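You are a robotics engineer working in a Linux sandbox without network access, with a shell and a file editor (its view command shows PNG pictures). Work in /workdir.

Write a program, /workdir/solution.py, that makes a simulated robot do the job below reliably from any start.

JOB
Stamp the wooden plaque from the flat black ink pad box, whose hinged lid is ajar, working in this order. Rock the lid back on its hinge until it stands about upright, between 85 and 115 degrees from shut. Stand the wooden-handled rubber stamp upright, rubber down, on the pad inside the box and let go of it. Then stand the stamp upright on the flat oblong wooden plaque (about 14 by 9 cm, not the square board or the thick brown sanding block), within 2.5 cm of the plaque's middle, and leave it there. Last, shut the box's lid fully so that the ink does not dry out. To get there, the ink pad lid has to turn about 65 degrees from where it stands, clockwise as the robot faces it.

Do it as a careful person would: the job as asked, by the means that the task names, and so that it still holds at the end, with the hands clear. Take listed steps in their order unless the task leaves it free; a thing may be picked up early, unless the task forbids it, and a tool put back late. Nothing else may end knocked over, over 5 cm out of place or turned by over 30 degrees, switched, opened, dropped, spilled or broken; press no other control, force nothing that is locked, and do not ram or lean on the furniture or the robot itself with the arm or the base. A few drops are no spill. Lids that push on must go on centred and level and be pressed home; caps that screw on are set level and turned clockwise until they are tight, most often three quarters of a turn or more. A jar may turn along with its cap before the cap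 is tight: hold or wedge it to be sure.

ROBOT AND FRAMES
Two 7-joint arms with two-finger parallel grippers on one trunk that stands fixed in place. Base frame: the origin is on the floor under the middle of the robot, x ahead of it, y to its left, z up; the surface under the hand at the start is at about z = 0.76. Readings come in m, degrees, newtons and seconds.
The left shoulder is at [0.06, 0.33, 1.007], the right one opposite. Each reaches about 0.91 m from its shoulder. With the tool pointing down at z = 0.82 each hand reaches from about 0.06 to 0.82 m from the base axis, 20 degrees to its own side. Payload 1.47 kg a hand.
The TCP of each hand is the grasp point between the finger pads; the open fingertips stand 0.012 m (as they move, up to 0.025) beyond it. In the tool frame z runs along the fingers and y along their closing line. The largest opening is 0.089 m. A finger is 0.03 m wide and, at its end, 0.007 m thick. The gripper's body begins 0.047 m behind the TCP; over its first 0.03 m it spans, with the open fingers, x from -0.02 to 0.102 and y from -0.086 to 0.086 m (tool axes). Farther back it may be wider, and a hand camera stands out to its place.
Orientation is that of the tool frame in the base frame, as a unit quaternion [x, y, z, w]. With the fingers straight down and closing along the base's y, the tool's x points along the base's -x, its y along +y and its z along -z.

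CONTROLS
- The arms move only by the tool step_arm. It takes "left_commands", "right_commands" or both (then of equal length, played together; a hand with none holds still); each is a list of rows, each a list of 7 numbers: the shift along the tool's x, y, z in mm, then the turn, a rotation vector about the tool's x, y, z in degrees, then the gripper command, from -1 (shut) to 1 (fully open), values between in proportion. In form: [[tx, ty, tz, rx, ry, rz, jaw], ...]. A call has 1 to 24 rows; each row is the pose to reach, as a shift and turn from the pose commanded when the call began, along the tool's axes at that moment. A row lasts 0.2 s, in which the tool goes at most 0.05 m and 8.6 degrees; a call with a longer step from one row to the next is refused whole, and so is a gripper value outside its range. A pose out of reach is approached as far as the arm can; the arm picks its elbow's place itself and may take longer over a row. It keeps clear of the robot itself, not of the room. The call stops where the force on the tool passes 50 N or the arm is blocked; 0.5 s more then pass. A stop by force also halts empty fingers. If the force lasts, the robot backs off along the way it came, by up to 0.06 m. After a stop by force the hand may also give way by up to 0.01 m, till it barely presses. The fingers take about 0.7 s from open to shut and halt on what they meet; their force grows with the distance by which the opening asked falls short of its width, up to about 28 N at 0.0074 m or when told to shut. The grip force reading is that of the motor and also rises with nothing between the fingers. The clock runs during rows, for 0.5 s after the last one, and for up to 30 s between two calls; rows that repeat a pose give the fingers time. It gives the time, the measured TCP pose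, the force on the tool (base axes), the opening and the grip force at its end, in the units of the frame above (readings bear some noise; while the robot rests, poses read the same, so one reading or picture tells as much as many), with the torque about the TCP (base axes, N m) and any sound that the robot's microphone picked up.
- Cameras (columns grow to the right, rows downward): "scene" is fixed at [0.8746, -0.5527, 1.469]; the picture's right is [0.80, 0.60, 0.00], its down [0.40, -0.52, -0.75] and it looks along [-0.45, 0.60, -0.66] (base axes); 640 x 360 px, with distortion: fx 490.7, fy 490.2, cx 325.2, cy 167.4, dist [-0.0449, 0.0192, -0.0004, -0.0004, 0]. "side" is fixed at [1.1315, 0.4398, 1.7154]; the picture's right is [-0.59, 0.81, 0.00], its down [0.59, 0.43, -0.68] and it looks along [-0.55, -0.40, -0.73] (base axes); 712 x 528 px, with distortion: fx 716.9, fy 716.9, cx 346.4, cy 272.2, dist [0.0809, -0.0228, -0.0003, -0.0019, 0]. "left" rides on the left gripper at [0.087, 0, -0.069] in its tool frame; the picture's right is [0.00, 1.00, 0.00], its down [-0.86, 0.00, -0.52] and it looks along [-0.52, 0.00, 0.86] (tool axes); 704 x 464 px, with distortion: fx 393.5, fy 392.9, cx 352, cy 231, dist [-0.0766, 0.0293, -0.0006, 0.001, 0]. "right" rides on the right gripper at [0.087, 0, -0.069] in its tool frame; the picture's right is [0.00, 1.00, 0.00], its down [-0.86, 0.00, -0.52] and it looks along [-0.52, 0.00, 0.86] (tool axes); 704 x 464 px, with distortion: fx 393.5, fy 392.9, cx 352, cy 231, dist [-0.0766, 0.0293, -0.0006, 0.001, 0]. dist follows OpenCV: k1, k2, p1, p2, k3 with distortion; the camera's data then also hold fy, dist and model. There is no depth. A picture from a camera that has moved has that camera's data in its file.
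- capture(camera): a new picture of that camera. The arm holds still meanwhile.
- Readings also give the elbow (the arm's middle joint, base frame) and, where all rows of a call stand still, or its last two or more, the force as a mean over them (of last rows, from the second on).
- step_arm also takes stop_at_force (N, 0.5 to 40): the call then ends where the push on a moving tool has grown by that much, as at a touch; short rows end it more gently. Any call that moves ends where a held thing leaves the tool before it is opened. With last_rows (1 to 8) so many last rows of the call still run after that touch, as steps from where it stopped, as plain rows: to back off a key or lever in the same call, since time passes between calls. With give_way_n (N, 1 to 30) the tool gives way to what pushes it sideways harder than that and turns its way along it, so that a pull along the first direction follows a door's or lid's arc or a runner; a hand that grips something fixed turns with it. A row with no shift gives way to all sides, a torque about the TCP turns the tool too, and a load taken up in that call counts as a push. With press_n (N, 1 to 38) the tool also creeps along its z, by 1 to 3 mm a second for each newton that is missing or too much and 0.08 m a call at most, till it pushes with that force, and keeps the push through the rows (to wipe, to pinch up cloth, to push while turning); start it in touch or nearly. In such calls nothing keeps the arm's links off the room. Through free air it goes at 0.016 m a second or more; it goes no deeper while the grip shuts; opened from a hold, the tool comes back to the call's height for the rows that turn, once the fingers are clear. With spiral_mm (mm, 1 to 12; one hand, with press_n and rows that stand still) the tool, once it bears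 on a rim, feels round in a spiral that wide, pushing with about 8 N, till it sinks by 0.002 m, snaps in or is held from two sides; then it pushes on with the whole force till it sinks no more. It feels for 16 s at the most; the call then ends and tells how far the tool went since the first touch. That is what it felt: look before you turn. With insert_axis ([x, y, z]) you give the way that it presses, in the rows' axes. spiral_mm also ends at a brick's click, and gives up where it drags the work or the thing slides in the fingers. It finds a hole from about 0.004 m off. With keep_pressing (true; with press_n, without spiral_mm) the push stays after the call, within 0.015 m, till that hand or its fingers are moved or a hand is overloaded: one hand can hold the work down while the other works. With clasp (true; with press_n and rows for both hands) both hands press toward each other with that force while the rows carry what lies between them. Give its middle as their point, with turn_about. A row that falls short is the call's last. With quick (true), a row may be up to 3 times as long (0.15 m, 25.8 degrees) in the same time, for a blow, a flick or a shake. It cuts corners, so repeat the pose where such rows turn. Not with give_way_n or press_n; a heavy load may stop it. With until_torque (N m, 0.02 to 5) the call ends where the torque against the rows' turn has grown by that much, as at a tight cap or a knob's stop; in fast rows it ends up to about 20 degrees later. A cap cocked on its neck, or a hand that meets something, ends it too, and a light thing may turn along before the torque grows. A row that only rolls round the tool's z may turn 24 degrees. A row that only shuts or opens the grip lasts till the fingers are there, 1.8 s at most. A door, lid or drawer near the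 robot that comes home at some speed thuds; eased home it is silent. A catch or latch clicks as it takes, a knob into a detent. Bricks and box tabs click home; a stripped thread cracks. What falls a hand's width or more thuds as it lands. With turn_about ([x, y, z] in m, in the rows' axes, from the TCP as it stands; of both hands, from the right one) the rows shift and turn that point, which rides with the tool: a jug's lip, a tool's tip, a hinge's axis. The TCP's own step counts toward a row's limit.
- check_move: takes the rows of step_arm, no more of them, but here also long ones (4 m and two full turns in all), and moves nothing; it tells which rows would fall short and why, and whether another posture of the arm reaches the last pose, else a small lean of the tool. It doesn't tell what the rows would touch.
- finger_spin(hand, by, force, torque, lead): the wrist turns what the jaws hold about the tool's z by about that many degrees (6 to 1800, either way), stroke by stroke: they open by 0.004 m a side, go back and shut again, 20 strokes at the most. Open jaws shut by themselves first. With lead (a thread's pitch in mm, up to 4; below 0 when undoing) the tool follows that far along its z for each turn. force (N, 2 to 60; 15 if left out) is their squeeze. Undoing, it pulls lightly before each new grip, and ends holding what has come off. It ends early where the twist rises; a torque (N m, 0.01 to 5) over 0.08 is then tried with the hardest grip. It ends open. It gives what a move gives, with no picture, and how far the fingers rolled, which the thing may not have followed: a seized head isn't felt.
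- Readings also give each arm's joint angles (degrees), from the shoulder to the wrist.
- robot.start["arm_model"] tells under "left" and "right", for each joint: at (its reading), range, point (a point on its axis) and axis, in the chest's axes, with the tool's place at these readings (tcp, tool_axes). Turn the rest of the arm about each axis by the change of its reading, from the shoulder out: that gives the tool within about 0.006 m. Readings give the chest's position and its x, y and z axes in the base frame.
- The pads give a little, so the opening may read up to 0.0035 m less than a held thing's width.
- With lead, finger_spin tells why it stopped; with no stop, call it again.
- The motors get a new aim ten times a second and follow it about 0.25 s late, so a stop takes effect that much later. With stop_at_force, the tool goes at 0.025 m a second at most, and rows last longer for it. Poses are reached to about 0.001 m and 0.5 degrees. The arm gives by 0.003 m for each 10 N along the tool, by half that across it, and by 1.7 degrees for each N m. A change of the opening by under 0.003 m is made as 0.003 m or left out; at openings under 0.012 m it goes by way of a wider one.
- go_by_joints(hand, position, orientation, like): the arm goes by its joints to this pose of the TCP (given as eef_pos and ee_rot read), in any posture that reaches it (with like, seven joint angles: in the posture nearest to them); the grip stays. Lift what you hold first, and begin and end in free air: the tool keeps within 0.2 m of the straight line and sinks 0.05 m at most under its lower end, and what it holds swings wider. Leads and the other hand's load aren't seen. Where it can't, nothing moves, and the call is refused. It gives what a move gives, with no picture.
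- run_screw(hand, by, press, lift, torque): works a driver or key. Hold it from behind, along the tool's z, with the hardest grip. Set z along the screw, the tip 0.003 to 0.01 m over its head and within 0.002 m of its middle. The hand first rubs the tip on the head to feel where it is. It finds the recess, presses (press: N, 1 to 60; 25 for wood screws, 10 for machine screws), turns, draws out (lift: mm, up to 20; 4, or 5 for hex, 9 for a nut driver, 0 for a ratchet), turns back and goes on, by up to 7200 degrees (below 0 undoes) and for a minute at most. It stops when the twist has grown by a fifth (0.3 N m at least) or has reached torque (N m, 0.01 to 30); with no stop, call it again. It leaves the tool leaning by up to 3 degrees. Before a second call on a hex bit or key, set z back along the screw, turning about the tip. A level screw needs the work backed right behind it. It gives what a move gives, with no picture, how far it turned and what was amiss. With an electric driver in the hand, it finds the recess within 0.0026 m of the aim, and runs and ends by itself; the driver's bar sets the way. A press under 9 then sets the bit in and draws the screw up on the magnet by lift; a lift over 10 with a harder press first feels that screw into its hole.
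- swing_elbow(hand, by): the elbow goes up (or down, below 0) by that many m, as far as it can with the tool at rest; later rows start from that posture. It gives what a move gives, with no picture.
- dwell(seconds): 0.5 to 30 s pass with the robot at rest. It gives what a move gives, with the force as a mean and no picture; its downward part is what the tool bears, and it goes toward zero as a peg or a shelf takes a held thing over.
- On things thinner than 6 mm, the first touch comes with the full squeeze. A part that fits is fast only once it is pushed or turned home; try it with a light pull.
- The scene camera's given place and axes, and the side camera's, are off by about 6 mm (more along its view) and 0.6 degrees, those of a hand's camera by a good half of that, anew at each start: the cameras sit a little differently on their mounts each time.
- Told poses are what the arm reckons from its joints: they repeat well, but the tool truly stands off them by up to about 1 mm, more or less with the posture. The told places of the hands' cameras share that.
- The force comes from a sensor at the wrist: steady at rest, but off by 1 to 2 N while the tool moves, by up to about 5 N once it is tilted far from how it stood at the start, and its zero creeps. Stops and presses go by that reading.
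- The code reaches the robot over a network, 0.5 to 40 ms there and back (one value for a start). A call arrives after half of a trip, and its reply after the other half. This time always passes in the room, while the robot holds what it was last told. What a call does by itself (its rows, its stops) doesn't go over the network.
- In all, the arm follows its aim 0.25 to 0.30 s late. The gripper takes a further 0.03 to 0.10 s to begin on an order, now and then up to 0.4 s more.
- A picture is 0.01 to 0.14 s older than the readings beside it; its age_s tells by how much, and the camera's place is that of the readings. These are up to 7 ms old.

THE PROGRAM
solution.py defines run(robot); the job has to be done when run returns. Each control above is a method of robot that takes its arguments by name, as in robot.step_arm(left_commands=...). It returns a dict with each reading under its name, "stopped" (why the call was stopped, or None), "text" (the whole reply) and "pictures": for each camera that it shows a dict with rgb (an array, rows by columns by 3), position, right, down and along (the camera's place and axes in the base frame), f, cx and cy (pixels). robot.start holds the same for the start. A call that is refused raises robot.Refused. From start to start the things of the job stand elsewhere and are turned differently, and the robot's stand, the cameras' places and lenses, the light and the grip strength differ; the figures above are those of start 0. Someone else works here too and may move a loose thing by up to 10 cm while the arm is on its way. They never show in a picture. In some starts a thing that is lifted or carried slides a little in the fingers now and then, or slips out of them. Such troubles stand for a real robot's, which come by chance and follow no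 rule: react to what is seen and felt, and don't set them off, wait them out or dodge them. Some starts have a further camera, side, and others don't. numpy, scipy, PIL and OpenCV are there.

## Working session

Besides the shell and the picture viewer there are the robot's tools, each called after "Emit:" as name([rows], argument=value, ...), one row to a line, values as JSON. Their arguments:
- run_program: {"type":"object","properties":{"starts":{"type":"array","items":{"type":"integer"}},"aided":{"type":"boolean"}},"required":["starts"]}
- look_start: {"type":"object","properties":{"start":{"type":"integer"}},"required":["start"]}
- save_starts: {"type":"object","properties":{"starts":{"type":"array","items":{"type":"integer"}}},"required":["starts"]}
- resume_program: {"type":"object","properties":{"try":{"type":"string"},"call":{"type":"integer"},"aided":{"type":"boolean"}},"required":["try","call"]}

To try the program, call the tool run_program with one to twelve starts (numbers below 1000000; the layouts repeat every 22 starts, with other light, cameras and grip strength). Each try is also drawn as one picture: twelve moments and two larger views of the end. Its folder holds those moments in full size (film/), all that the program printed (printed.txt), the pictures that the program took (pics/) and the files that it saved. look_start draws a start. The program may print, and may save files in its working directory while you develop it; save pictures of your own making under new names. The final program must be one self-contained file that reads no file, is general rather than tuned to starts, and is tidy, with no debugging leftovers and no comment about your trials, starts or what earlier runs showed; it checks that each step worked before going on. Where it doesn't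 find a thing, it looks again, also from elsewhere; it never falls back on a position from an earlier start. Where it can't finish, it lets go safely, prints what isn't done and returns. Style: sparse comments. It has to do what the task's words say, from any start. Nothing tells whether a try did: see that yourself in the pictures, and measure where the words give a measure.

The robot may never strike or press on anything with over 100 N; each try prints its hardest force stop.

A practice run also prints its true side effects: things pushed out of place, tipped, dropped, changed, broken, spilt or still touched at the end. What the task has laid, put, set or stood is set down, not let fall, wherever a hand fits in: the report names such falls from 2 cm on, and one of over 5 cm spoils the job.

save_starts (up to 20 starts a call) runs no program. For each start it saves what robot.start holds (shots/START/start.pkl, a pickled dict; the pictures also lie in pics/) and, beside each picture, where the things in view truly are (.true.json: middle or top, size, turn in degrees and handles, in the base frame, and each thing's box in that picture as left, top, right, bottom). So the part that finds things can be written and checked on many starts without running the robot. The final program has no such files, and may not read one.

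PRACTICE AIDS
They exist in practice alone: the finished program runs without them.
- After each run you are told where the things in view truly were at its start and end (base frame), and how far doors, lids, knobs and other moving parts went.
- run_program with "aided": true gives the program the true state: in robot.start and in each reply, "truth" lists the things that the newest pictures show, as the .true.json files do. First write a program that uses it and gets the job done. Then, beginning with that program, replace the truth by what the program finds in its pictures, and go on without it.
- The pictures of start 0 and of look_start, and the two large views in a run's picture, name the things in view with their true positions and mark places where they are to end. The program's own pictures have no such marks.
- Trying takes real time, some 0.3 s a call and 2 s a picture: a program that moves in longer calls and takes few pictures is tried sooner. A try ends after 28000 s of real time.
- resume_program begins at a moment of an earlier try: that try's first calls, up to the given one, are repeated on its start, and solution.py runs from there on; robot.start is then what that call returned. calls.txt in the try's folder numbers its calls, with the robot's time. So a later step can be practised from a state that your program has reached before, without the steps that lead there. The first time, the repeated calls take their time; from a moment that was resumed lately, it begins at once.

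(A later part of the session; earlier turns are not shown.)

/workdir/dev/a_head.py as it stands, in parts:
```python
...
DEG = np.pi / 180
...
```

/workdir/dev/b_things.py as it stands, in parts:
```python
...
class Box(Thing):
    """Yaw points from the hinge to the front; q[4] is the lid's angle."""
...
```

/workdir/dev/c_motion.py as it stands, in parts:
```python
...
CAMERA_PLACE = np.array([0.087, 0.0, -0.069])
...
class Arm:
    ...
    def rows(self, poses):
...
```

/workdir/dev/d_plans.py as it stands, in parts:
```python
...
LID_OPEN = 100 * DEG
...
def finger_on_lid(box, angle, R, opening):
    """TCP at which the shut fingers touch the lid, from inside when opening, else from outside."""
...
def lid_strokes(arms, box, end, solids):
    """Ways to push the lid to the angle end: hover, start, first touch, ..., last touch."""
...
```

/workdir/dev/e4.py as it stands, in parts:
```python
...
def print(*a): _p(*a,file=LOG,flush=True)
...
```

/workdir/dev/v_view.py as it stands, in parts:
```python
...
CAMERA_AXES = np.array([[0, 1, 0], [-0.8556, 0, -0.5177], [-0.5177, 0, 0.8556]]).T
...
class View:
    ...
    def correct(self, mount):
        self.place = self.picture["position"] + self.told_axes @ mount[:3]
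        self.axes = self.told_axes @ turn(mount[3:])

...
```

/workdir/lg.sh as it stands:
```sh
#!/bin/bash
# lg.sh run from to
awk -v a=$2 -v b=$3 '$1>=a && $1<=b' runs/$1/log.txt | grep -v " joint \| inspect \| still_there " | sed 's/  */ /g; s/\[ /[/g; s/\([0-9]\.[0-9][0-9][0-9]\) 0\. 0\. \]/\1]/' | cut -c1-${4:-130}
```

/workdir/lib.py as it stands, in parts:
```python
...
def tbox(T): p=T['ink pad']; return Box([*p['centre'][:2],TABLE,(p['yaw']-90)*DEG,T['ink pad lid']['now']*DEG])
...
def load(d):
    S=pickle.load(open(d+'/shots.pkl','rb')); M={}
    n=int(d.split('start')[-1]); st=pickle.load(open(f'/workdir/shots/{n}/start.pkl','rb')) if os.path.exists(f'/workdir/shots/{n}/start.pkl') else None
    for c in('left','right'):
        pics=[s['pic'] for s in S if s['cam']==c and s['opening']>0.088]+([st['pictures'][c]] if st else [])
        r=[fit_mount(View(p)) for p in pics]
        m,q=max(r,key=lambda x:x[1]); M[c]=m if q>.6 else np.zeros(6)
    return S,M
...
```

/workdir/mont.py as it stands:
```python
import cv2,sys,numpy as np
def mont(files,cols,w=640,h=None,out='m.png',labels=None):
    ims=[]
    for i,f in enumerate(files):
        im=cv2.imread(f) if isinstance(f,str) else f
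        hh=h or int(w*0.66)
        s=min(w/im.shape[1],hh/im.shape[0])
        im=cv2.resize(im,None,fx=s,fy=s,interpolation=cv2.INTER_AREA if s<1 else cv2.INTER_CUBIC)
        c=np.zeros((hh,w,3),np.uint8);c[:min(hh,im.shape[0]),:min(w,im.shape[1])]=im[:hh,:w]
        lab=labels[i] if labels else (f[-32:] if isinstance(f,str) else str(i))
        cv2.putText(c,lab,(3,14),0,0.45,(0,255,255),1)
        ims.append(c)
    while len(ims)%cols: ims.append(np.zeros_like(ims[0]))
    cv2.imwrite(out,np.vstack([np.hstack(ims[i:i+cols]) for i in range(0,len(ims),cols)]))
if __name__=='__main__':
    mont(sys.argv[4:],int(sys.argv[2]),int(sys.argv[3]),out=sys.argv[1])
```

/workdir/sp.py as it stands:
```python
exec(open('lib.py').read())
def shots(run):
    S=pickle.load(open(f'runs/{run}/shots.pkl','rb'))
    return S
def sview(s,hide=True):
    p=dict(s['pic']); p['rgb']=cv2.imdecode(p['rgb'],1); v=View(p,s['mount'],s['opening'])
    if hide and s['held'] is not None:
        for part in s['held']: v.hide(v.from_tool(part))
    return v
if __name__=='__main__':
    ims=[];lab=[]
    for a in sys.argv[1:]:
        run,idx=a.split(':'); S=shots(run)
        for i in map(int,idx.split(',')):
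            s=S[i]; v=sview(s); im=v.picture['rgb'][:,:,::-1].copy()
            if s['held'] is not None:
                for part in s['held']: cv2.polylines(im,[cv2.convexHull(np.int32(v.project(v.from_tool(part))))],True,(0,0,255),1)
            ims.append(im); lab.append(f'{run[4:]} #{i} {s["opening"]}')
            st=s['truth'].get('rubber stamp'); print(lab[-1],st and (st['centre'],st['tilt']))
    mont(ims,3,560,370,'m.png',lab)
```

Emit:
run_program(starts=[113,143,201,202,203,204,205,206,207,208,209,210], aided=true)

```text
start 113: the program ran to its end; ended at 311 s after 164 calls; force stops 0; side effects: none; picture: runs/013_start113/film.png
truly, at the start (base frame, m): ink pad lid middle [0.428, -0.21, 0.797], turned to 34.8 degrees (shut 0.0, open 180.0); rubber stamp middle [0.445, 0.204, 0.794], turned -90.0 degrees; ink pad middle [0.43, -0.202, 0.767], turned 171.0 degrees; wooden plaque top [0.65, 0.07, 0.774], turned 0.0 degrees; paint brush middle [0.4, -0.4, 0.767], turned 0.0 degrees; wooden plaque middle [0.65, 0.07, 0.767], turned 0.0 degrees; small wooden block middle [0.6, 0.19, 0.765], turned -12.0 degrees; square base board middle [0.4, -0.5, 0.766], turned 0.0 degrees; spring clamp middle [0.632, -0.454, 0.773], turned 21.0 degrees; index card middle [0.635, -0.356, 0.76], turned 0.0 degrees; small wooden block middle [0.638, 0.225, 0.765], turned 8.0 degrees; stir stick middle [0.638, -0.278, 0.761], turned 14.0 degrees; small wooden block middle [0.695, 0.185, 0.765], turned 30.0 degrees; small wooden block middle [0.605, 0.295, 0.765], turned 80.0 degrees; battery candle button middle [0.776, 0.15, 0.778], slid to -0.0 (shut 0.0, open 0.003); wooden finial middle [0.69, 0.29, 0.785], turned 0.0 degrees
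truly, at the end (base frame, m): ink pad lid middle [0.43, -0.201, 0.777], turned to -0.0 degrees (shut 0.0, open 180.0); rubber stamp middle [0.649, 0.071, 0.808], turned 0.0 degrees; ink pad middle [0.429, -0.202, 0.767], turned 171.0 degrees; wooden plaque top [0.65, 0.07, 0.774], turned 0.0 degrees; candle holder middle [0.599, 0.623, 0.822], turned 0.0 degrees; square base board middle [0.4, -0.5, 0.766], turned 0.0 degrees; wooden slat middle [0.45, 0.669, 0.773], turned 101.0 degrees; paint brush middle [0.4, -0.4, 0.767], turned 0.0 degrees; adhesive tube cap middle [0.337, 0.697, 0.779], turned -9.0 degrees; round glass plate middle [0.601, 0.62, 0.762], turned 0.0 degrees; spring clamp middle [0.632, -0.454, 0.773], turned 21.0 degrees; pencil middle [0.65, -0.58, 0.764], turned 12.0 degrees; craft adhesive tube middle [0.346, 0.759, 0.771], turned -9.0 degrees; index card middle [0.635, -0.356, 0.76], turned 0.0 degrees; wooden slat middle [0.635, 0.765, 0.773], turned -5.0 degrees; wooden slat middle [0.621, 0.787, 0.773], turned -5.0 degrees
truly, parts that move: ink pad lid turns from 0 (shut) to 180 (open) degrees: 34.8 at the start, -0 to 99.7 on the way, -0 at the end; battery candle button slides from 0 (shut) to 3 (open) mm: -0 at the start, -0 to -0 on the way, -0 at the end
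calls 164 pics 32 sim 311 cpu 110 ['46:the lid does not stand upright']

start 143: the program ran to its end; ended at 290 s after 132 calls; force stops 0; side effects: none; picture: runs/013_start143/film.png
truly, at the start (base frame, m): ink pad lid middle [0.445, 0.094, 0.797], turned to 34.8 degrees (shut 0.0, open 180.0); rubber stamp middle [0.632, 0.174, 0.794], turned -90.0 degrees; ink pad middle [0.437, 0.097, 0.767], turned -110.0 degrees; wooden plaque top [0.75, 0.02, 0.774], turned 0.0 degrees; stir stick middle [0.738, -0.328, 0.761], turned 14.0 degrees; wooden plaque middle [0.75, 0.02, 0.767], turned 0.0 degrees; paint brush middle [0.5, -0.45, 0.767], turned 0.0 degrees; index card middle [0.735, -0.406, 0.76], turned 0.0 degrees; lid middle [0.895, -0.17, 0.832], turned -90.0 degrees; small wooden block middle [0.705, 0.245, 0.765], turned 80.0 degrees; chalk paint jar middle [0.895, -0.17, 0.798], turned -90.0 degrees; small wooden block middle [0.7, 0.14, 0.765], turned -12.0 degrees; small wooden block middle [0.738, 0.175, 0.765], turned 8.0 degrees; paint cup middle [0.918, -0.275, 0.78], turned 0.0 degrees; spring clamp middle [0.732, -0.504, 0.773], turned 21.0 degrees; sanding block middle [0.898, -0.035, 0.775], turned 64.0 degrees
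truly, at the end (base frame, m): ink pad lid middle [0.436, 0.096, 0.777], turned to -0.0 degrees (shut 0.0, open 180.0); rubber stamp middle [0.75, 0.02, 0.808], turned -135.0 degrees; ink pad middle [0.437, 0.096, 0.767], turned -110.0 degrees; wooden plaque top [0.75, 0.02, 0.774], turned 0.0 degrees; adhesive tube cap middle [0.437, 0.647, 0.779], turned -9.0 degrees; square base board middle [0.5, -0.55, 0.766], turned 0.0 degrees; wooden slat middle [0.55, 0.619, 0.773], turned 101.0 degrees; paint brush middle [0.5, -0.45, 0.767], turned 0.0 degrees; craft adhesive tube middle [0.446, 0.709, 0.771], turned -9.0 degrees; candle holder middle [0.699, 0.573, 0.822], turned 0.0 degrees; round glass plate middle [0.701, 0.57, 0.762], turned 0.0 degrees; spring clamp middle [0.732, -0.504, 0.773], turned 21.0 degrees; pencil middle [0.75, -0.63, 0.764], turned 12.0 degrees; wooden slat middle [0.735, 0.715, 0.773], turned -5.0 degrees; wooden slat middle [0.721, 0.737, 0.773], turned -5.0 degrees; index card middle [0.735, -0.406, 0.76], turned 0.0 degrees
truly, parts that move: ink pad lid turns from 0 (shut) to 180 (open) degrees: 34.8 at the start, -0 to 99.4 on the way, -0 at the end; battery candle button slides from 0 (shut) to 3 (open) mm: -0 at the start, -0 to -0 on the way, -0 at the end
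calls 132 pics 29 sim 290 cpu 119 []

start 201: the program ran to its end; ended at 267 s after 129 calls; force stops 0; side effects: none; picture: runs/013_start201/film.png
truly, at the start (base frame, m): ink pad lid middle [0.428, -0.21, 0.797], turned to 34.8 degrees (shut 0.0, open 180.0); rubber stamp middle [0.445, 0.204, 0.794], turned -90.0 degrees; ink pad middle [0.43, -0.202, 0.767], turned 171.0 degrees; wooden plaque top [0.65, 0.07, 0.774], turned 0.0 degrees; paint brush middle [0.4, -0.4, 0.767], turned 0.0 degrees; square base board middle [0.4, -0.5, 0.766], turned 0.0 degrees; spring clamp middle [0.632, -0.454, 0.773], turned 21.0 degrees; small wooden block middle [0.6, 0.19, 0.765], turned -12.0 degrees; wooden plaque middle [0.65, 0.07, 0.767], turned 0.0 degrees; index card middle [0.635, -0.356, 0.76], turned 0.0 degrees; small wooden block middle [0.638, 0.225, 0.765], turned 8.0 degrees; pencil middle [0.65, -0.58, 0.764], turned 12.0 degrees; small wooden block middle [0.695, 0.185, 0.765], turned 30.0 degrees; stir stick middle [0.638, -0.278, 0.761], turned 14.0 degrees; small wooden block middle [0.605, 0.295, 0.765], turned 80.0 degrees; wooden finial middle [0.69, 0.29, 0.785], turned 0.0 degrees
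truly, at the end (base frame, m): ink pad lid middle [0.43, -0.202, 0.777], turned to -0.0 degrees (shut 0.0, open 180.0); rubber stamp middle [0.651, 0.071, 0.808], turned 0.0 degrees; ink pad middle [0.43, -0.203, 0.767], turned 171.0 degrees; wooden plaque top [0.65, 0.07, 0.774], turned 0.0 degrees; candle holder middle [0.599, 0.623, 0.822], turned 0.0 degrees; square base board middle [0.4, -0.5, 0.766], turned 0.0 degrees; wooden slat middle [0.45, 0.669, 0.773], turned 101.0 degrees; paint brush middle [0.4, -0.4, 0.767], turned 0.0 degrees; adhesive tube cap middle [0.337, 0.697, 0.779], turned -9.0 degrees; round glass plate middle [0.601, 0.62, 0.762], turned 0.0 degrees; spring clamp middle [0.632, -0.454, 0.773], turned 21.0 degrees; pencil middle [0.65, -0.58, 0.764], turned 12.0 degrees; craft adhesive tube middle [0.346, 0.759, 0.771], turned -9.0 degrees; index card middle [0.635, -0.356, 0.76], turned 0.0 degrees; wooden slat middle [0.635, 0.765, 0.773], turned -5.0 degrees; wooden slat middle [0.621, 0.787, 0.773], turned -5.0 degrees
truly, parts that move: ink pad lid turns from 0 (shut) to 180 (open) degrees: 34.8 at the start, -0 to 97.5 on the way, -0 at the end; battery candle button slides from 0 (shut) to 3 (open) mm: -0 at the start, -0 to -0 on the way, -0 at the end
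calls 129 pics 28 sim 267 cpu 111 []

start 202: the program ran to its end; ended at 488 s after 251 calls; force stops 0; side effects: none; picture: runs/013_start202/film.png
truly, at the start (base frame, m): ink pad lid middle [0.775, -0.158, 0.797], turned to 34.8 degrees (shut 0.0, open 180.0); rubber stamp middle [0.625, 0.194, 0.794], turned -90.0 degrees; ink pad middle [0.779, -0.151, 0.767], turned 147.0 degrees; wooden plaque top [0.8, 0.02, 0.774], turned 0.0 degrees; paint brush middle [0.55, -0.45, 0.767], turned 0.0 degrees; square base board middle [0.55, -0.55, 0.766], turned 0.0 degrees; small wooden block middle [0.75, 0.14, 0.765], turned -12.0 degrees; small wooden block middle [0.755, 0.245, 0.765], turned 80.0 degrees; stir stick middle [0.788, -0.328, 0.761], turned 14.0 degrees; small wooden block middle [0.788, 0.175, 0.765], turned 8.0 degrees; index card middle [0.785, -0.406, 0.76], turned 0.0 degrees
truly, at the end (base frame, m): ink pad lid middle [0.776, -0.158, 0.777], turned to -0.0 degrees (shut 0.0, open 180.0); rubber stamp middle [0.802, 0.02, 0.808], turned -61.0 degrees; ink pad middle [0.775, -0.159, 0.767], turned 148.0 degrees; wooden plaque top [0.8, 0.02, 0.774], turned 0.0 degrees; adhesive tube cap middle [0.487, 0.647, 0.779], turned -9.0 degrees; square base board middle [0.55, -0.55, 0.766], turned 0.0 degrees; paint brush middle [0.55, -0.45, 0.767], turned 0.0 degrees; wooden slat middle [0.6, 0.619, 0.773], turned 101.0 degrees; craft adhesive tube middle [0.496, 0.709, 0.771], turned -9.0 degrees; candle holder middle [0.749, 0.573, 0.822], turned 0.0 degrees; round glass plate middle [0.751, 0.57, 0.762], turned 0.0 degrees; spring clamp middle [0.782, -0.504, 0.773], turned 21.0 degrees
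truly, parts that move: ink pad lid turns from 0 (shut) to 180 (open) degrees: 34.8 at the start, -0 to 94.2 on the way, -0 at the end; battery candle button slides from 0 (shut) to 3 (open) mm: -0 at the start, -0 to -0 on the way, -0 at the end
calls 251 pics 53 sim 488 cpu 166 ['59:the stamp is not held by its knob', '156:the hand does not reach the place for the stamp']

start 203: the program ran to its end; ended at 401 s after 209 calls; force stops 0; side effects: none; picture: runs/013_start203/film.png
truly, at the start (base frame, m): ink pad lid middle [0.635, -0.007, 0.797], turned to 34.8 degrees (shut 0.0, open 180.0); rubber stamp middle [0.645, 0.174, 0.794], turned -90.0 degrees; ink pad middle [0.627, -0.008, 0.767], turned -86.0 degrees; wooden plaque top [0.8, -0.03, 0.774], turned 0.0 degrees; small wooden block middle [0.755, 0.195, 0.765], turned 80.0 degrees; small wooden block middle [0.75, 0.09, 0.765], turned -12.0 degrees; paint brush middle [0.55, -0.5, 0.767], turned 0.0 degrees; small wooden block middle [0.788, 0.125, 0.765], turned 8.0 degrees
truly, at the end (base frame, m): ink pad lid middle [0.627, -0.007, 0.777], turned to -0.0 degrees (shut 0.0, open 180.0); rubber stamp middle [0.8, -0.03, 0.808], turned 120.0 degrees; ink pad middle [0.628, -0.007, 0.767], turned -86.0 degrees; wooden plaque top [0.8, -0.03, 0.774], turned 0.0 degrees; adhesive tube cap middle [0.487, 0.597, 0.779], turned -9.0 degrees; craft adhesive tube middle [0.496, 0.659, 0.771], turned -9.0 degrees; square base board middle [0.55, -0.6, 0.766], turned 0.0 degrees; paint brush middle [0.55, -0.5, 0.767], turned 0.0 degrees; wooden slat middle [0.6, 0.569, 0.773], turned 101.0 degrees; candle holder middle [0.749, 0.523, 0.822], turned 0.0 degrees; round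 glass plate middle [0.751, 0.52, 0.762], turned 0.0 degrees; wooden slat middle [0.771, 0.687, 0.773], turned -5.0 degrees; wooden slat middle [0.785, 0.665, 0.773], turned -5.0 degrees; index card middle [0.785, -0.456, 0.76], turned 0.0 degrees
truly, parts that move: ink pad lid turns from 0 (shut) to 180 (open) degrees: 34.8 at the start, -0 to 98.6 on the way, -0 at the end; battery candle button slides from 0 (shut) to 3 (open) mm: -0 at the start, -0 to -0 on the way, -0 at the end
calls 209 pics 48 sim 401 cpu 143 ['66:the stamp is not held by its knob']

start 204: the program ran to its end; ended at 317 s after 137 calls; force stops 0; side effects: none; picture: runs/013_start204/film.png
truly, at the start (base frame, m): ink pad lid middle [0.563, -0.398, 0.797], turned to 34.8 degrees (shut 0.0, open 180.0); rubber stamp middle [0.629, 0.152, 0.794], turned -90.0 degrees; ink pad middle [0.559, -0.391, 0.767], turned -150.0 degrees; wooden plaque top [0.75, -0.03, 0.774], turned 0.0 degrees; paint brush middle [0.5, -0.5, 0.767], turned 0.0 degrees; small wooden block middle [0.7, 0.09, 0.765], turned -12.0 degrees; square base board middle [0.5, -0.6, 0.766], turned 0.0 degrees; wooden plaque middle [0.75, -0.03, 0.767], turned 0.0 degrees; small wooden block middle [0.738, 0.125, 0.765], turned 8.0 degrees; small wooden block middle [0.705, 0.195, 0.765], turned 80.0 degrees; small wooden block middle [0.795, 0.085, 0.765], turned 30.0 degrees; wooden finial middle [0.79, 0.19, 0.785], turned 0.0 degrees; battery candle button middle [0.876, 0.05, 0.778], slid to -0.0 (shut 0.0, open 0.003); spring clamp middle [0.732, -0.554, 0.773], turned 21.0 degrees; index card middle [0.735, -0.456, 0.76], turned 0.0 degrees
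truly, at the end (base frame, m): ink pad lid middle [0.558, -0.391, 0.777], turned to -0.0 degrees (shut 0.0, open 180.0); rubber stamp middle [0.75, -0.03, 0.808], turned -60.0 degrees; ink pad middle [0.559, -0.392, 0.767], turned -150.0 degrees; wooden plaque top [0.75, -0.03, 0.774], turned 0.0 degrees; adhesive tube cap middle [0.437, 0.597, 0.779], turned -9.0 degrees; square base board middle [0.5, -0.6, 0.766], turned 0.0 degrees; paint brush middle [0.5, -0.5, 0.767], turned 0.0 degrees; wooden slat middle [0.55, 0.569, 0.773], turned 101.0 degrees; craft adhesive tube middle [0.446, 0.659, 0.771], turned -9.0 degrees; candle holder middle [0.699, 0.523, 0.822], turned 0.0 degrees; round glass plate middle [0.701, 0.52, 0.762], turned 0.0 degrees; spring clamp middle [0.732, -0.554, 0.773], turned 21.0 degrees; wooden slat middle [0.721, 0.687, 0.773], turned -5.0 degrees; wooden slat middle [0.735, 0.665, 0.773], turned -5.0 degrees; index card middle [0.735, -0.456, 0.76], turned 0.0 degrees; stir stick middle [0.738, -0.378, 0.761], turned 14.0 degrees
truly, parts that move: ink pad lid turns from 0 (shut) to 180 (open) degrees: 34.8 at the start, -0 to 99.3 on the way, -0 at the end; battery candle button slides from 0 (shut) to 3 (open) mm: -0 at the start, -0 to -0 on the way, -0 at the end
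calls 137 pics 30 sim 317 cpu 137 []

start 205: the program ran to its end; ended at 268 s after 127 calls; force stops 0; side effects: none; picture: runs/013_start205/film.png
truly, at the start (base frame, m): ink pad lid middle [0.756, -0.279, 0.797], turned to 34.8 degrees (shut 0.0, open 180.0); rubber stamp middle [0.648, 0.157, 0.794], turned -90.0 degrees; ink pad middle [0.752, -0.286, 0.767], turned -23.0 degrees; wooden plaque top [0.75, -0.03, 0.774], turned 0.0 degrees; small wooden block middle [0.7, 0.09, 0.765], turned -12.0 degrees; paint brush middle [0.5, -0.5, 0.767], turned 0.0 degrees; small wooden block middle [0.705, 0.195, 0.765], turned 80.0 degrees; small wooden block middle [0.738, 0.125, 0.765], turned 8.0 degrees; wooden plaque middle [0.75, -0.03, 0.767], turned 0.0 degrees; square base board middle [0.5, -0.6, 0.766], turned 0.0 degrees; small wooden block middle [0.795, 0.085, 0.765], turned 30.0 degrees; wooden finial middle [0.79, 0.19, 0.785], turned 0.0 degrees; stir stick middle [0.738, -0.378, 0.761], turned 14.0 degrees; index card middle [0.735, -0.456, 0.76], turned 0.0 degrees
truly, at the end (base frame, m): ink pad lid middle [0.752, -0.287, 0.777], turned to -0.0 degrees (shut 0.0, open 180.0); rubber stamp middle [0.75, -0.03, 0.808], turned -29.0 degrees; ink pad middle [0.753, -0.286, 0.767], turned -23.0 degrees; wooden plaque top [0.75, -0.03, 0.774], turned 0.0 degrees; adhesive tube cap middle [0.437, 0.597, 0.779], turned -9.0 degrees; square base board middle [0.5, -0.6, 0.766], turned 0.0 degrees; paint brush middle [0.5, -0.5, 0.767], turned 0.0 degrees; wooden slat middle [0.55, 0.569, 0.773], turned 101.0 degrees; craft adhesive tube middle [0.446, 0.659, 0.771], turned -9.0 degrees; candle holder middle [0.699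, 0.523, 0.822], turned 0.0 degrees; round glass plate middle [0.701, 0.52, 0.762], turned 0.0 degrees; spring clamp middle [0.732, -0.554, 0.773], turned 21.0 degrees; wooden slat middle [0.721, 0.687, 0.773], turned -5.0 degrees; wooden slat middle [0.735, 0.665, 0.773], turned -5.0 degrees; index card middle [0.735, -0.456, 0.76], turned 0.0 degrees; pencil middle [0.75, -0.68, 0.764], turned 12.0 degrees
truly, parts that move: ink pad lid turns from 0 (shut) to 180 (open) degrees: 34.8 at the start, -0 to 99.4 on the way, -0 at the end; battery candle button slides from 0 (shut) to 3 (open) mm: -0 at the start, -0 to -0 on the way, -0 at the end
calls 127 pics 28 sim 268 cpu 123 []

start 206: the program ran to its end; ended at 259 s after 128 calls; force stops 0; side effects: none; picture: runs/013_start206/film.png
truly, at the start (base frame, m): ink pad lid middle [0.449, -0.04, 0.797], turned to 34.8 degrees (shut 0.0, open 180.0); rubber stamp middle [0.439, 0.091, 0.794], turned -90.0 degrees; ink pad middle [0.449, -0.032, 0.767], turned -178.0 degrees; wooden plaque top [0.7, -0.08, 0.774], turned 0.0 degrees; stir stick middle [0.688, -0.428, 0.761], turned 14.0 degrees; paint brush middle [0.45, -0.55, 0.767], turned 0.0 degrees; small wooden block middle [0.655, 0.145, 0.765], turned 80.0 degrees; wooden plaque middle [0.7, -0.08, 0.767], turned 0.0 degrees; small wooden block middle [0.65, 0.04, 0.765], turned -12.0 degrees; index card middle [0.685, -0.506, 0.76], turned 0.0 degrees; small wooden block middle [0.688, 0.075, 0.765], turned 8.0 degrees; lid middle [0.845, -0.27, 0.832], turned -90.0 degrees; wooden finial middle [0.74, 0.14, 0.785], turned 0.0 degrees; chalk paint jar middle [0.845, -0.27, 0.798], turned -90.0 degrees; small wooden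 block middle [0.745, 0.035, 0.765], turned 30.0 degrees; square base board middle [0.45, -0.65, 0.766], turned 0.0 degrees
truly, at the end (base frame, m): ink pad lid middle [0.449, -0.031, 0.777], turned to -0.0 degrees (shut 0.0, open 180.0); rubber stamp middle [0.7, -0.079, 0.808], turned -180.0 degrees; ink pad middle [0.449, -0.033, 0.767], turned -178.0 degrees; wooden plaque top [0.7, -0.08, 0.774], turned 0.0 degrees; adhesive tube cap middle [0.387, 0.547, 0.779], turned -9.0 degrees; paint brush middle [0.45, -0.55, 0.767], turned 0.0 degrees; wooden slat middle [0.5, 0.519, 0.773], turned 101.0 degrees; craft adhesive tube middle [0.396, 0.609, 0.771], turned -9.0 degrees; square base board middle [0.45, -0.65, 0.766], turned 0.0 degrees; candle holder middle [0.649, 0.473, 0.822], turned 0.0 degrees; round glass plate middle [0.651, 0.47, 0.762], turned 0.0 degrees; spring clamp middle [0.682, -0.604, 0.773], turned 21.0 degrees; wooden slat middle [0.671, 0.637, 0.773], turned -5.0 degrees; wooden slat middle [0.685, 0.615, 0.773], turned -5.0 degrees; index card middle [0.685, -0.506, 0.76], turned 0.0 degrees; stir stick middle [0.688, -0.428, 0.761], turned 14.0 degrees
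truly, parts that move: ink pad lid turns from 0 (shut) to 180 (open) degrees: 34.8 at the start, -0 to 98.3 on the way, -0 at the end; battery candle button slides from 0 (shut) to 3 (open) mm: -0 at the start, -0 to -0 on the way, -0 at the end
calls 128 pics 28 sim 259 cpu 107 []

start 207: the program ran to its end; ended at 298 s after 143 calls; force stops 0; side effects: none; picture: runs/013_start207/film.png
truly, at the start (base frame, m): ink pad lid middle [0.591, -0.102, 0.797], turned to 34.8 degrees (shut 0.0, open 180.0); rubber stamp middle [0.541, 0.187, 0.794], turned -90.0 degrees; ink pad middle [0.586, -0.108, 0.767], turned -37.0 degrees; wooden plaque top [0.75, 0.02, 0.774], turned 0.0 degrees; paint brush middle [0.5, -0.45, 0.767], turned 0.0 degrees; small wooden block middle [0.705, 0.245, 0.765], turned 80.0 degrees; small wooden block middle [0.7, 0.14, 0.765], turned -12.0 degrees; small wooden block middle [0.738, 0.175, 0.765], turned 8.0 degrees; stir stick middle [0.738, -0.328, 0.761], turned 14.0 degrees; wooden finial middle [0.79, 0.24, 0.785], turned 0.0 degrees; index card middle [0.735, -0.406, 0.76], turned 0.0 degrees; square base board middle [0.5, -0.55, 0.766], turned 0.0 degrees; small wooden block middle [0.795, 0.135, 0.765], turned 30.0 degrees; wooden plaque middle [0.75, 0.02, 0.767], turned 0.0 degrees; spring clamp middle [0.732, -0.504, 0.773], turned 21.0 degrees; lid middle [0.895, -0.17, 0.832], turned -90.0 degrees
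truly, at the end (base frame, m): ink pad lid middle [0.659, -0.152, 0.777], turned to -0.0 degrees (shut 0.0, open 180.0); rubber stamp middle [0.749, 0.021, 0.808], turned -45.0 degrees; ink pad middle [0.659, -0.151, 0.767], turned -34.0 degrees; wooden plaque top [0.75, 0.02, 0.774], turned 0.0 degrees; adhesive tube cap middle [0.437, 0.647, 0.779], turned -9.0 degrees; square base board middle [0.5, -0.55, 0.766], turned 0.0 degrees; wooden slat middle [0.55, 0.619, 0.773], turned 101.0 degrees; paint brush middle [0.5, -0.45, 0.767], turned 0.0 degrees; craft adhesive tube middle [0.446, 0.709, 0.771], turned -9.0 degrees; candle holder middle [0.699, 0.573, 0.822], turned 0.0 degrees; round glass plate middle [0.701, 0.57, 0.762], turned 0.0 degrees; spring clamp middle [0.732, -0.504, 0.773], turned 21.0 degrees; pencil middle [0.75, -0.63, 0.764], turned 12.0 degrees; wooden slat middle [0.735, 0.715, 0.773], turned -5.0 degrees; wooden slat middle [0.721, 0.737, 0.773], turned -5.0 degrees; index card middle [0.735, -0.406, 0.76], turned 0.0 degrees
truly, parts that move: ink pad lid turns from 0 (shut) to 180 (open) degrees: 34.8 at the start, -0 to 99.3 on the way, -0 at the end; battery candle button slides from 0 (shut) to 3 (open) mm: -0 at the start, -0 to -0 on the way, -0 at the end
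calls 143 pics 31 sim 298 cpu 114 ['31:the ink pad box is no longer where it was']

start 208: the program ran to its end; ended at 293 s after 135 calls; force stops 0; side effects: none; picture: runs/013_start208/film.png
truly, at the start (base frame, m): ink pad lid middle [0.53, -0.353, 0.797], turned to 34.8 degrees (shut 0.0, open 180.0); rubber stamp middle [0.588, 0.15, 0.794], turned -90.0 degrees; ink pad middle [0.53, -0.345, 0.767], turned -178.0 degrees; wooden plaque top [0.75, -0.03, 0.774], turned 0.0 degrees; paint brush middle [0.5, -0.5, 0.767], turned 0.0 degrees; square base board middle [0.5, -0.6, 0.766], turned 0.0 degrees; small wooden block middle [0.7, 0.09, 0.765], turned -12.0 degrees; wooden plaque middle [0.75, -0.03, 0.767], turned 0.0 degrees; small wooden block middle [0.738, 0.125, 0.765], turned 8.0 degrees; small wooden block middle [0.705, 0.195, 0.765], turned 80.0 degrees; index card middle [0.735, -0.456, 0.76], turned 0.0 degrees; spring clamp middle [0.732, -0.554, 0.773], turned 21.0 degrees; stir stick middle [0.738, -0.378, 0.761], turned 14.0 degrees; small wooden block middle [0.795, 0.085, 0.765], turned 30.0 degrees; wooden finial middle [0.79, 0.19, 0.785], turned 0.0 degrees
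truly, at the end (base frame, m): ink pad lid middle [0.531, -0.345, 0.777], turned to -0.0 degrees (shut 0.0, open 180.0); rubber stamp middle [0.75, -0.029, 0.808], turned 135.0 degrees; ink pad middle [0.531, -0.346, 0.767], turned -178.0 degrees; wooden plaque top [0.75, -0.03, 0.774], turned 0.0 degrees; square base board middle [0.5, -0.6, 0.766], turned 0.0 degrees; paint brush middle [0.5, -0.5, 0.767], turned 0.0 degrees; spring clamp middle [0.732, -0.554, 0.773], turned 21.0 degrees; index card middle [0.735, -0.456, 0.76], turned 0.0 degrees; pencil middle [0.75, -0.68, 0.764], turned 12.0 degrees; stir stick middle [0.738, -0.378, 0.761], turned 14.0 degrees
truly, parts that move: ink pad lid turns from 0 (shut) to 180 (open) degrees: 34.8 at the start, -0 to 99.2 on the way, -0 at the end; battery candle button slides from 0 (shut) to 3 (open) mm: -0 at the start, -0 to -0 on the way, -0 at the end
calls 135 pics 27 sim 294 cpu 113 []

start 209: the program ran to its end; ended at 482 s after 232 calls; force stops 0; side effects: none; picture: runs/013_start209/film.png
truly, at the start (base frame, m): ink pad lid middle [0.445, 0.094, 0.797], turned to 34.8 degrees (shut 0.0, open 180.0); rubber stamp middle [0.632, 0.174, 0.794], turned -90.0 degrees; ink pad middle [0.437, 0.097, 0.767], turned -110.0 degrees; wooden plaque top [0.75, 0.02, 0.774], turned 0.0 degrees; wooden plaque middle [0.75, 0.02, 0.767], turned 0.0 degrees; small wooden block middle [0.705, 0.245, 0.765], turned 80.0 degrees; small wooden block middle [0.7, 0.14, 0.765], turned -12.0 degrees
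truly, at the end (base frame, m): ink pad lid middle [0.436, 0.097, 0.777], turned to -0.0 degrees (shut 0.0, open 180.0); rubber stamp middle [0.751, 0.021, 0.808], turned 135.0 degrees; ink pad middle [0.437, 0.096, 0.767], turned -111.0 degrees; wooden plaque top [0.75, 0.02, 0.774], turned 0.0 degrees; adhesive tube cap middle [0.437, 0.647, 0.779], turned -9.0 degrees; square base board middle [0.5, -0.55, 0.766], turned 0.0 degrees; wooden slat middle [0.55, 0.619, 0.773], turned 101.0 degrees; paint brush middle [0.5, -0.45, 0.767], turned 0.0 degrees; craft adhesive tube middle [0.446, 0.709, 0.771], turned -9.0 degrees; candle holder middle [0.699, 0.573, 0.822], turned 0.0 degrees; round glass plate middle [0.701, 0.57, 0.762], turned 0.0 degrees; spring clamp middle [0.732, -0.504, 0.773], turned 21.0 degrees; pencil middle [0.75, -0.63, 0.764], turned 12.0 degrees; index card middle [0.735, -0.406, 0.76], turned 0.0 degrees; wooden slat middle [0.735, 0.715, 0.773], turned -5.0 degrees
truly, parts that move: ink pad lid turns from 0 (shut) to 180 (open) degrees: 34.8 at the start, -0 to 99.5 on the way, -0 at the end; battery candle button slides from 0 (shut) to 3 (open) mm: -0 at the start, -0 to -0 on the way, -0 at the end
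calls 232 pics 49 sim 482 cpu 139 ['56:the stamp is not held by its knob']

start 210: the program ran to its end; ended at 293 s after 135 calls; force stops 0; side effects: none; picture: runs/013_start210/film.png
truly, at the start (base frame, m): ink pad lid middle [0.601, -0.235, 0.797], turned to 34.8 degrees (shut 0.0, open 180.0); rubber stamp middle [0.575, 0.216, 0.794], turned -90.0 degrees; ink pad middle [0.593, -0.234, 0.767], turned -99.0 degrees; wooden plaque top [0.75, 0.07, 0.774], turned 0.0 degrees; paint brush middle [0.5, -0.4, 0.767], turned 0.0 degrees; square base board middle [0.5, -0.5, 0.766], turned 0.0 degrees; stir stick middle [0.738, -0.278, 0.761], turned 14.0 degrees; index card middle [0.735, -0.356, 0.76], turned 0.0 degrees; spring clamp middle [0.732, -0.454, 0.773], turned 21.0 degrees
truly, at the end (base frame, m): ink pad lid middle [0.593, -0.234, 0.777], turned to -0.0 degrees (shut 0.0, open 180.0); rubber stamp middle [0.75, 0.07, 0.808], turned -135.0 degrees; ink pad middle [0.594, -0.234, 0.767], turned -99.0 degrees; wooden plaque top [0.75, 0.07, 0.774], turned 0.0 degrees; square base board middle [0.5, -0.5, 0.766], turned 0.0 degrees; wooden slat middle [0.55, 0.669, 0.773], turned 101.0 degrees; paint brush middle [0.5, -0.4, 0.767], turned 0.0 degrees; round glass plate middle [0.701, 0.62, 0.762], turned 0.0 degrees; spring clamp middle [0.732, -0.454, 0.773], turned 21.0 degrees; pencil middle [0.75, -0.58, 0.764], turned 12.0 degrees; index card middle [0.735, -0.356, 0.76], turned 0.0 degrees
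truly, parts that move: ink pad lid turns from 0 (shut) to 180 (open) degrees: 34.8 at the start, -0 to 99.1 on the way, -0 at the end; battery candle button slides from 0 (shut) to 3 (open) mm: -0 at the start, -0 to -0 on the way, -0 at the end
calls 135 pics 28 sim 293 cpu 125 []
```

```bash
cd /workdir; ./lg.sh 013_start113 20 46 170 | grep -v "pic \|locate\|matches"; echo; ./lg.sh 013_start202 50 175 190 | grep -v "pic \|locate\|matches\|agree" | uniq
```

```text
 21 51 -> Box[0.43 -0.201 0.76 80.567 34.076]~2mm
 21 51 -> Box[0.43 -0.201 0.76 80.567 34.076]~2mm
 21 51 push_lid Box[0.43 -0.201 0.76 80.567 34.076]~2mm 1.745
 25 58 agree 0.88 Box[0.43 -0.2 0.76 80.742 34.076]~3mm
 25 58 -> Box[0.43 -0.2 0.76 80.742 34.076]~3mm
 28 63 agree 0.95 Box[0.43 -0.199 0.76 80.6 34.076]~4mm
 28 63 -> Box[0.43 -0.199 0.76 80.6 34.076]~4mm
 29 63 LID 34.8 59.8
 31 69 -> left
 35 72 REFUSED go_by_joints it found no way there; nothing moved
 38 77 by joints left
 42 80 agree 0.73 Box[0.43 -0.201 0.76 80.51 74.71 ]~16mm
 46 86 -> Box[0.429 -0.202 0.76 80.282 60.017]~4mm
 46 86 -> Box[0.429 -0.202 0.76 80.282 60.017]~4mm
 46 86 !! Setback the lid does not stand upright
 46 86 clear_hands

 53 156 -> Stamp[0.626 0.193 0.76 90.024]~2mm
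 55 160 -> Stamp[0.626 0.193 0.76 90.271]~2mm
 57 163 carried right [0.624 0.193 0.858] lean 30 legs 1 opening 0.0265
 57 163 -> Box[0.774 -0.16 0.76 58.53 93.916]~2mm
 57 163 bring_over Box[0.774 -0.16 0.76 58.53 93.916]~2mm
 59 163 TILT 1 93 [0.599, 0.099, 0.775]
 59 165 stopped stopped in row 7 (right hand): the held thing left the tool; the comma [0.654 0.066 0.86 ]
 59 165 carried right [0.654 0.066 0.86 ] lean 30 legs 2 opening 0.0
 59 165 !! Setback the stamp is not held by its knob
 59 165 clear_hands
 61 167 open_lid
 69 178 -> Box[0.774 -0.16 0.76 58.938 94.201]~2mm
 69 178 stand_stamp_on Box
 76 195 -> Stamp[0.63 0.108 0.777 293.048 90.879 -3.626]~3mm,tilt 91/93
 76 195 move_aside Stamp[0.63 0.108 0.777 293.048 90.879 -3.626]~3mm,tilt 91/93 Box[0.774 -0.16 0.76 58.938 94.201]~2mm
 76 195 survey
 77 195 check left hand would fall short: row 8, 9, 10, 11 (row 8: the arm would meet the other arm; short by 0.01 m and 1.0 degrees; no clear posture reaches the last pose f
 78 195 REFUSED go_by_joints it found no way there; nothing moved
 85 204 pick_up Stamp[0.63 0.108 0.777 293.048 90.879 -3.626]~3mm,tilt 91/93 .
 91 216 -> Stamp[0.63 0.111 0.777 293.223 90.879 -3.626]~2mm,tilt 91/93
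 93 219 -> Stamp[0.63 0.111 0.777 292.757 90.879 -3.626]~2mm,tilt 91/93
 95 223 carried left [0.571 0.088 0.827] lean 50 legs 1 opening 0.0267
 95 223 -> Spot[0.6 0.1 0.76][15.987 -0.957]
 95 223 bring_over Spot[0.6 0.1 0.76][15.987 -0.957]
 97 223 TILT 93 18 [0.599, 0.097, 0.835]
 97 228 carried left [0.603 0.102 0.868] lean -25 legs 1 opening 0.0267
 97 228 -> (Spot[0.6 0.1 0.76][15.987 -0.957] ([0.602 0.103 0.829] .))
 97 228 set_down ([0.602 0.103 0.829] .)
 98 229 carried left [0.601 0.103 0.866] lean -25 legs 1 opening 0.0267
100 235 stopped stopped in row 4 (left hand): the force on the tool changed by as much [0.602 0.103 0.83 ]
101 235 TILT 18 0 [0.603, 0.107, 0.794]
102 238 -> left
111 252 -> Stamp[0.602 0.109 0.764 148.92 0.232 -0.735]~5mm
111 252 -> Stamp[0.602 0.109 0.76 148.92 0. 0. ]~2mm
111 252 pick_up Stamp[0.602 0.109 0.76 148.92 0. 0. ]~2mm .
118 271 -> Stamp[0.605 0.105 0.76 147.717]~3mm
120 274 -> Stamp[0.605 0.105 0.76 147.652]~3mm
122 278 carried right [0.603 0.103 0.859] lean 22 legs 1 opening 0.0265
122 278 -> Box[0.774 -0.16 0.76 58.938 94.201]~2mm
122 278 bring_over Box[0.774 -0.16 0.76 58.938 94.201]~2mm
124 282 carried right [0.772 -0.161 0.858] lean 22 legs 2 opening 0.0265
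125 282 -> Box[0.775 -0.163 0.76 60.958 94.201]~8mm
125 282 -> (Box[0.775 -0.163 0.76 60.958 94.201]~8mm ([0.774 -0.164 0.835] .))
125 282 set_down ([0.774 -0.164 0.835] .)
126 283 carried right [0.774 -0.164 0.86 ] lean 22 legs 1 opening 0.0265
127 287 stopped stopped in row 19 (right hand): the force on the tool changed by as mu [0.774 -0.164 0.835]
129 290 -> right
130 290 stand_stamp_on Plaque
130 290 candidates Plaque[0.796 0.016 0.76 179.954]~5mm Plaque[0.558 -0.522 0.76 89.634]~607mm Plaque[0.75 -0.547 0.76 105.786]~601mm
140 310 by joints left
143 312 -> Plaque[0.8 0.021 0.76 -0.012]~1mm
143 312 pick_up Stamp[0.776 -0.162 0.774 149.24 0. 0. ]~3mm .
150 325 -> Stamp[0.774 -0.162 0.774 149.481]~2mm
152 329 -> Stamp[0.774 -0.161 0.774 149.285]~1mm
154 332 carried right [0.773 -0.163 0.858] lean 30 legs 1 opening 0.0265
154 332 -> Plaque[0.8 0.021 0.76 -0.012]~1mm
154 332 bring_over Plaque[0.8 0.021 0.76 -0.012]~1mm
156 332 !! Setback the hand does not reach the place for the stamp
156 332 clear_hands
159 336 stopped stopped in row 16 (right hand): the force on the tool changed by as mu [0.774 -0.163 0.834]
162 340 stand_stamp_on Plaque
```

```bash
cd /workdir; sed -n 22,33p runs/013_start113/calls.txt | cut -c1-260; ls runs/013_start113/film runs/013_start113/pics | head -70 | tr '\n' ' '; cat > rp5.py <<'E'
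src=open('sp.py').read(); exec(src[:src.index("if __name__")])
class R: start=pickle.load(open(f'shots/3/start.pkl','rb'))
arms=[Arm(R,'left'),Arm(R,'right')]
box=Box([0.43,-0.201,0.76,80.567*DEG,34.076*DEG])
for c,a,P in lid_strokes(arms,box,LID_OPEN,[]):
    print('%.2f'%c,a.name,P[0][1][:,2]@box.axes,P[0][1][:,0]@box.axes,[np.round((p-box.pivot)@box.axes*1e3) for p,_ in (P[1],P[2],P[10],P[-1])])
E
python rp5.py
```

```text
22 54.9 s check_move
23 57.8 s step_arm
24 57.8 s capture
25 59.7 s step_arm
26 63.1 s step_arm
27 63.1 s capture
28 66.6 s step_arm
29 67.5 s step_arm
30 68.6 s step_arm
31 70.5 s step_arm
32 70.5 s check_move
33 71.9 s step_arm
runs/013_start113/film: 00_0s.png 01_16s.png 02_44s.png 03_63s.png 04_83s.png 05_103s.png 06_116s.png 07_168s.png 08_205s.png 09_243s.png 10_270s.png 11_311s.png  runs/013_start113/pics: 000_left.json 000_left.png 000_right.json 000_right.png 000_scene.json 000_scene.png 000_side.json 000_side.png 009_left.json 009_left.png 010_right.json 010_right.png 011_scene.json 011_scene.png 012_side.json 012_side.png 021_left.json 021_left.png 026_left.json 026_left.png 031_left.json 031_left.png 035_left.json 035_left.png 051_left.json 051_left.png 056_left.json 056_left.png 068_left.json 068_left.png 075_right.json 075_right.png 079_right.json 079_right.png 093_left.json 093_left.png 102_right.json 102_right.png 107_right.json 107_right.png 111_right.json 111_right.png 114_right.json 114_right.png 119_right.json 119_right.png 125_right.json 125_right.png 131_right.json 131_right.png 135_right.json 135_right.png 142_left.json 142_left.png 144_left.json 0.06 left [-0.37  0.   -0.93] [-0.93  0.    0.37] [array([90.,  0., 45.]), array([78.,  0., 45.]), array([56., -0., 66.]), array([ 9., -0., 77.])]
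0.51 left [-0.21  0.   -0.98] [-0.98  0.    0.21] [array([89.,  0., 48.]), array([77.,  0., 48.]), array([55.,  0., 69.]), array([ 6., -0., 79.])]
0.72 right [-0.37  0.   -0.93] [-0.93  0.    0.37] [array([90.,  0., 45.]), array([78.,  0., 45.]), array([56., -0., 66.]), array([ 9., -0., 77.])]
0.78 right [-0.21  0.   -0.98] [ 0.98 -0.   -0.21] [array([89.,  0., 48.]), array([77.,  0., 48.]), array([55.,  0., 69.]), array([ 6., -0., 79.])]
```

```bash
cd /workdir; python - <<'E'
import cv2,numpy as np
from mont import mont
fs=['runs/013_start113/pics/031_left.png','runs/013_start113/pics/035_left.png','runs/013_start113/film/03_63s.png','runs/013_start113/film/04_83s.png']
mont([cv2.imread(f) for f in fs],2,640,420,'m.png',[f[-14:] for f in fs])
E
python - <<'E'
src=open('/workdir/sp.py').read(); exec(src[:src.index("if __name__")])
for r in ('013_start113','013_start201'):
  S=shots(r)
  for s in S[4:9]:
    p=s['pic']; b=tbox(s['truth']); A=np.column_stack([p[k] for k in('right','down','along')]); R=A@CAMERA_AXES.T; t=np.array(p['position'])-R@CAMERA_PLACE
    print(r,s['call'],s['cam'],s['opening'],(t-b.pivot)@b.axes*1e3,R[:,2]@b.axes,R[:,0]@b.axes,b.angle/DEG)
E
```

```text
013_start113 17 left 0.0888 [ 35.62 126.99 134.56] [-0.01 -0.79 -0.62] [-0.02 -0.62  0.79] 34.8
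013_start113 21 left 0.0888 [146.34  62.24 133.96] [-0.69 -0.38 -0.62] [-0.54 -0.29  0.79] 34.8
013_start113 25 left 0.0888 [117.28  -0.33 109.92] [-0.38  0.01 -0.93] [-0.93  0.01  0.38] 34.8
013_start113 28 left 0.0 [93.39 -0.5  45.09] [-0.38  0.   -0.93] [-0.93  0.    0.38] 34.8
013_start113 42 left 0.0888 [ 23.46 128.21 140.46] [-0.03 -0.79 -0.62] [-0.02 -0.62  0.79] 61.300000000000004
013_start201 17 left 0.0889 [ 32.82 127.02 136.36] [-0.02 -0.79 -0.62] [-0.01 -0.62  0.79] 34.8
013_start201 21 left 0.0889 [146.6   63.53 134.66] [-0.69 -0.38 -0.61] [-0.54 -0.29  0.79] 34.8
013_start201 25 left 0.0889 [118.59   2.04 111.38] [-0.37  0.01 -0.93] [-0.93  0.    0.37] 34.8
013_start201 28 left 0.0 [91.38 -0.14 46.45] [-0.38  0.   -0.93] [-0.93  0.    0.38] 34.8
013_start201 39 left 0.0889 [ 22.77 127.17 140.06] [-0.03 -0.79 -0.62] [-0.03 -0.61  0.79] 97.4
```

View /workdir/m.png

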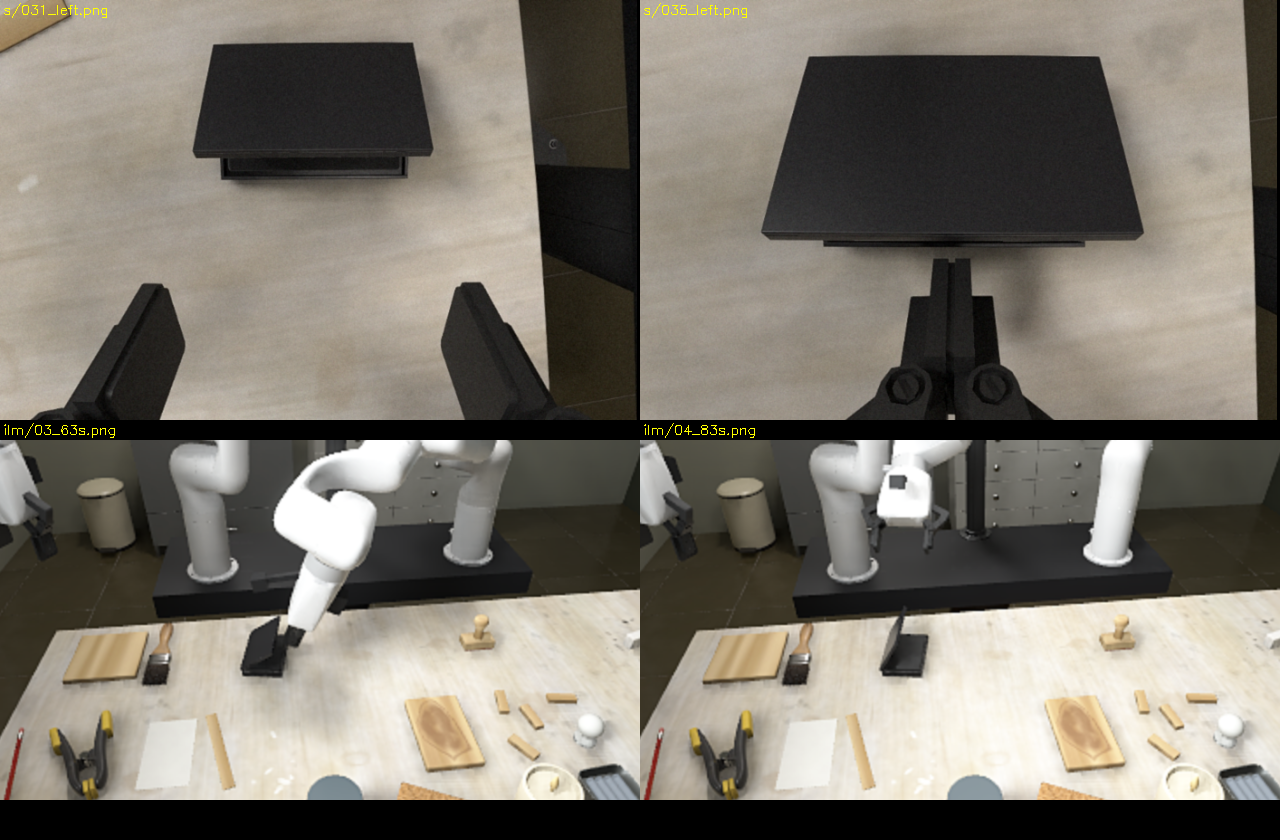

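```bash
cd /workdir; sed -n 26,33p runs/013_start201/calls.txt; cp solution.py /tmp/keep.py; cat dev/a_head.py dev/b_things.py dev/c_motion.py dev/d_plans.py > solution.py; cat >> solution.py <<'E'
def run(robot):
    st = dict(robot.start)
    p = np.array(st['left_eef_pos']); R = Rotation.from_quat(st['left_ee_rot']).as_matrix()
    box = Box([0.43, -0.1995, 0.76, 80.6 * DEG, 34.076 * DEG])
    a = Arm.__new__(Arm); a.robot, a.name, a.jaw, a.reading = robot, 'left', -1.0, st
    angles = np.linspace(box.angle, LID_OPEN, 23)
    T = [(finger_on_lid(box, x, R, True), R) for x in angles]
    P = [(p + (T[0][0] - p) * t, R) for t in (.25, .5, .75, 1)] + T[1:]
    o = robot.step_arm(left_commands=a.rows(P[:24]), stop_at_force=8)
    print(o['text'][:900]); print(o['stopped'], P[23][0], st['time_s'])
E
```

```text
26 63.3 s step_arm
27 63.3 s capture
28 68.7 s step_arm
29 69.4 s step_arm
30 70.3 s step_arm
31 71.5 s step_arm
32 71.5 s check_move
33 72.6 s step_arm
```

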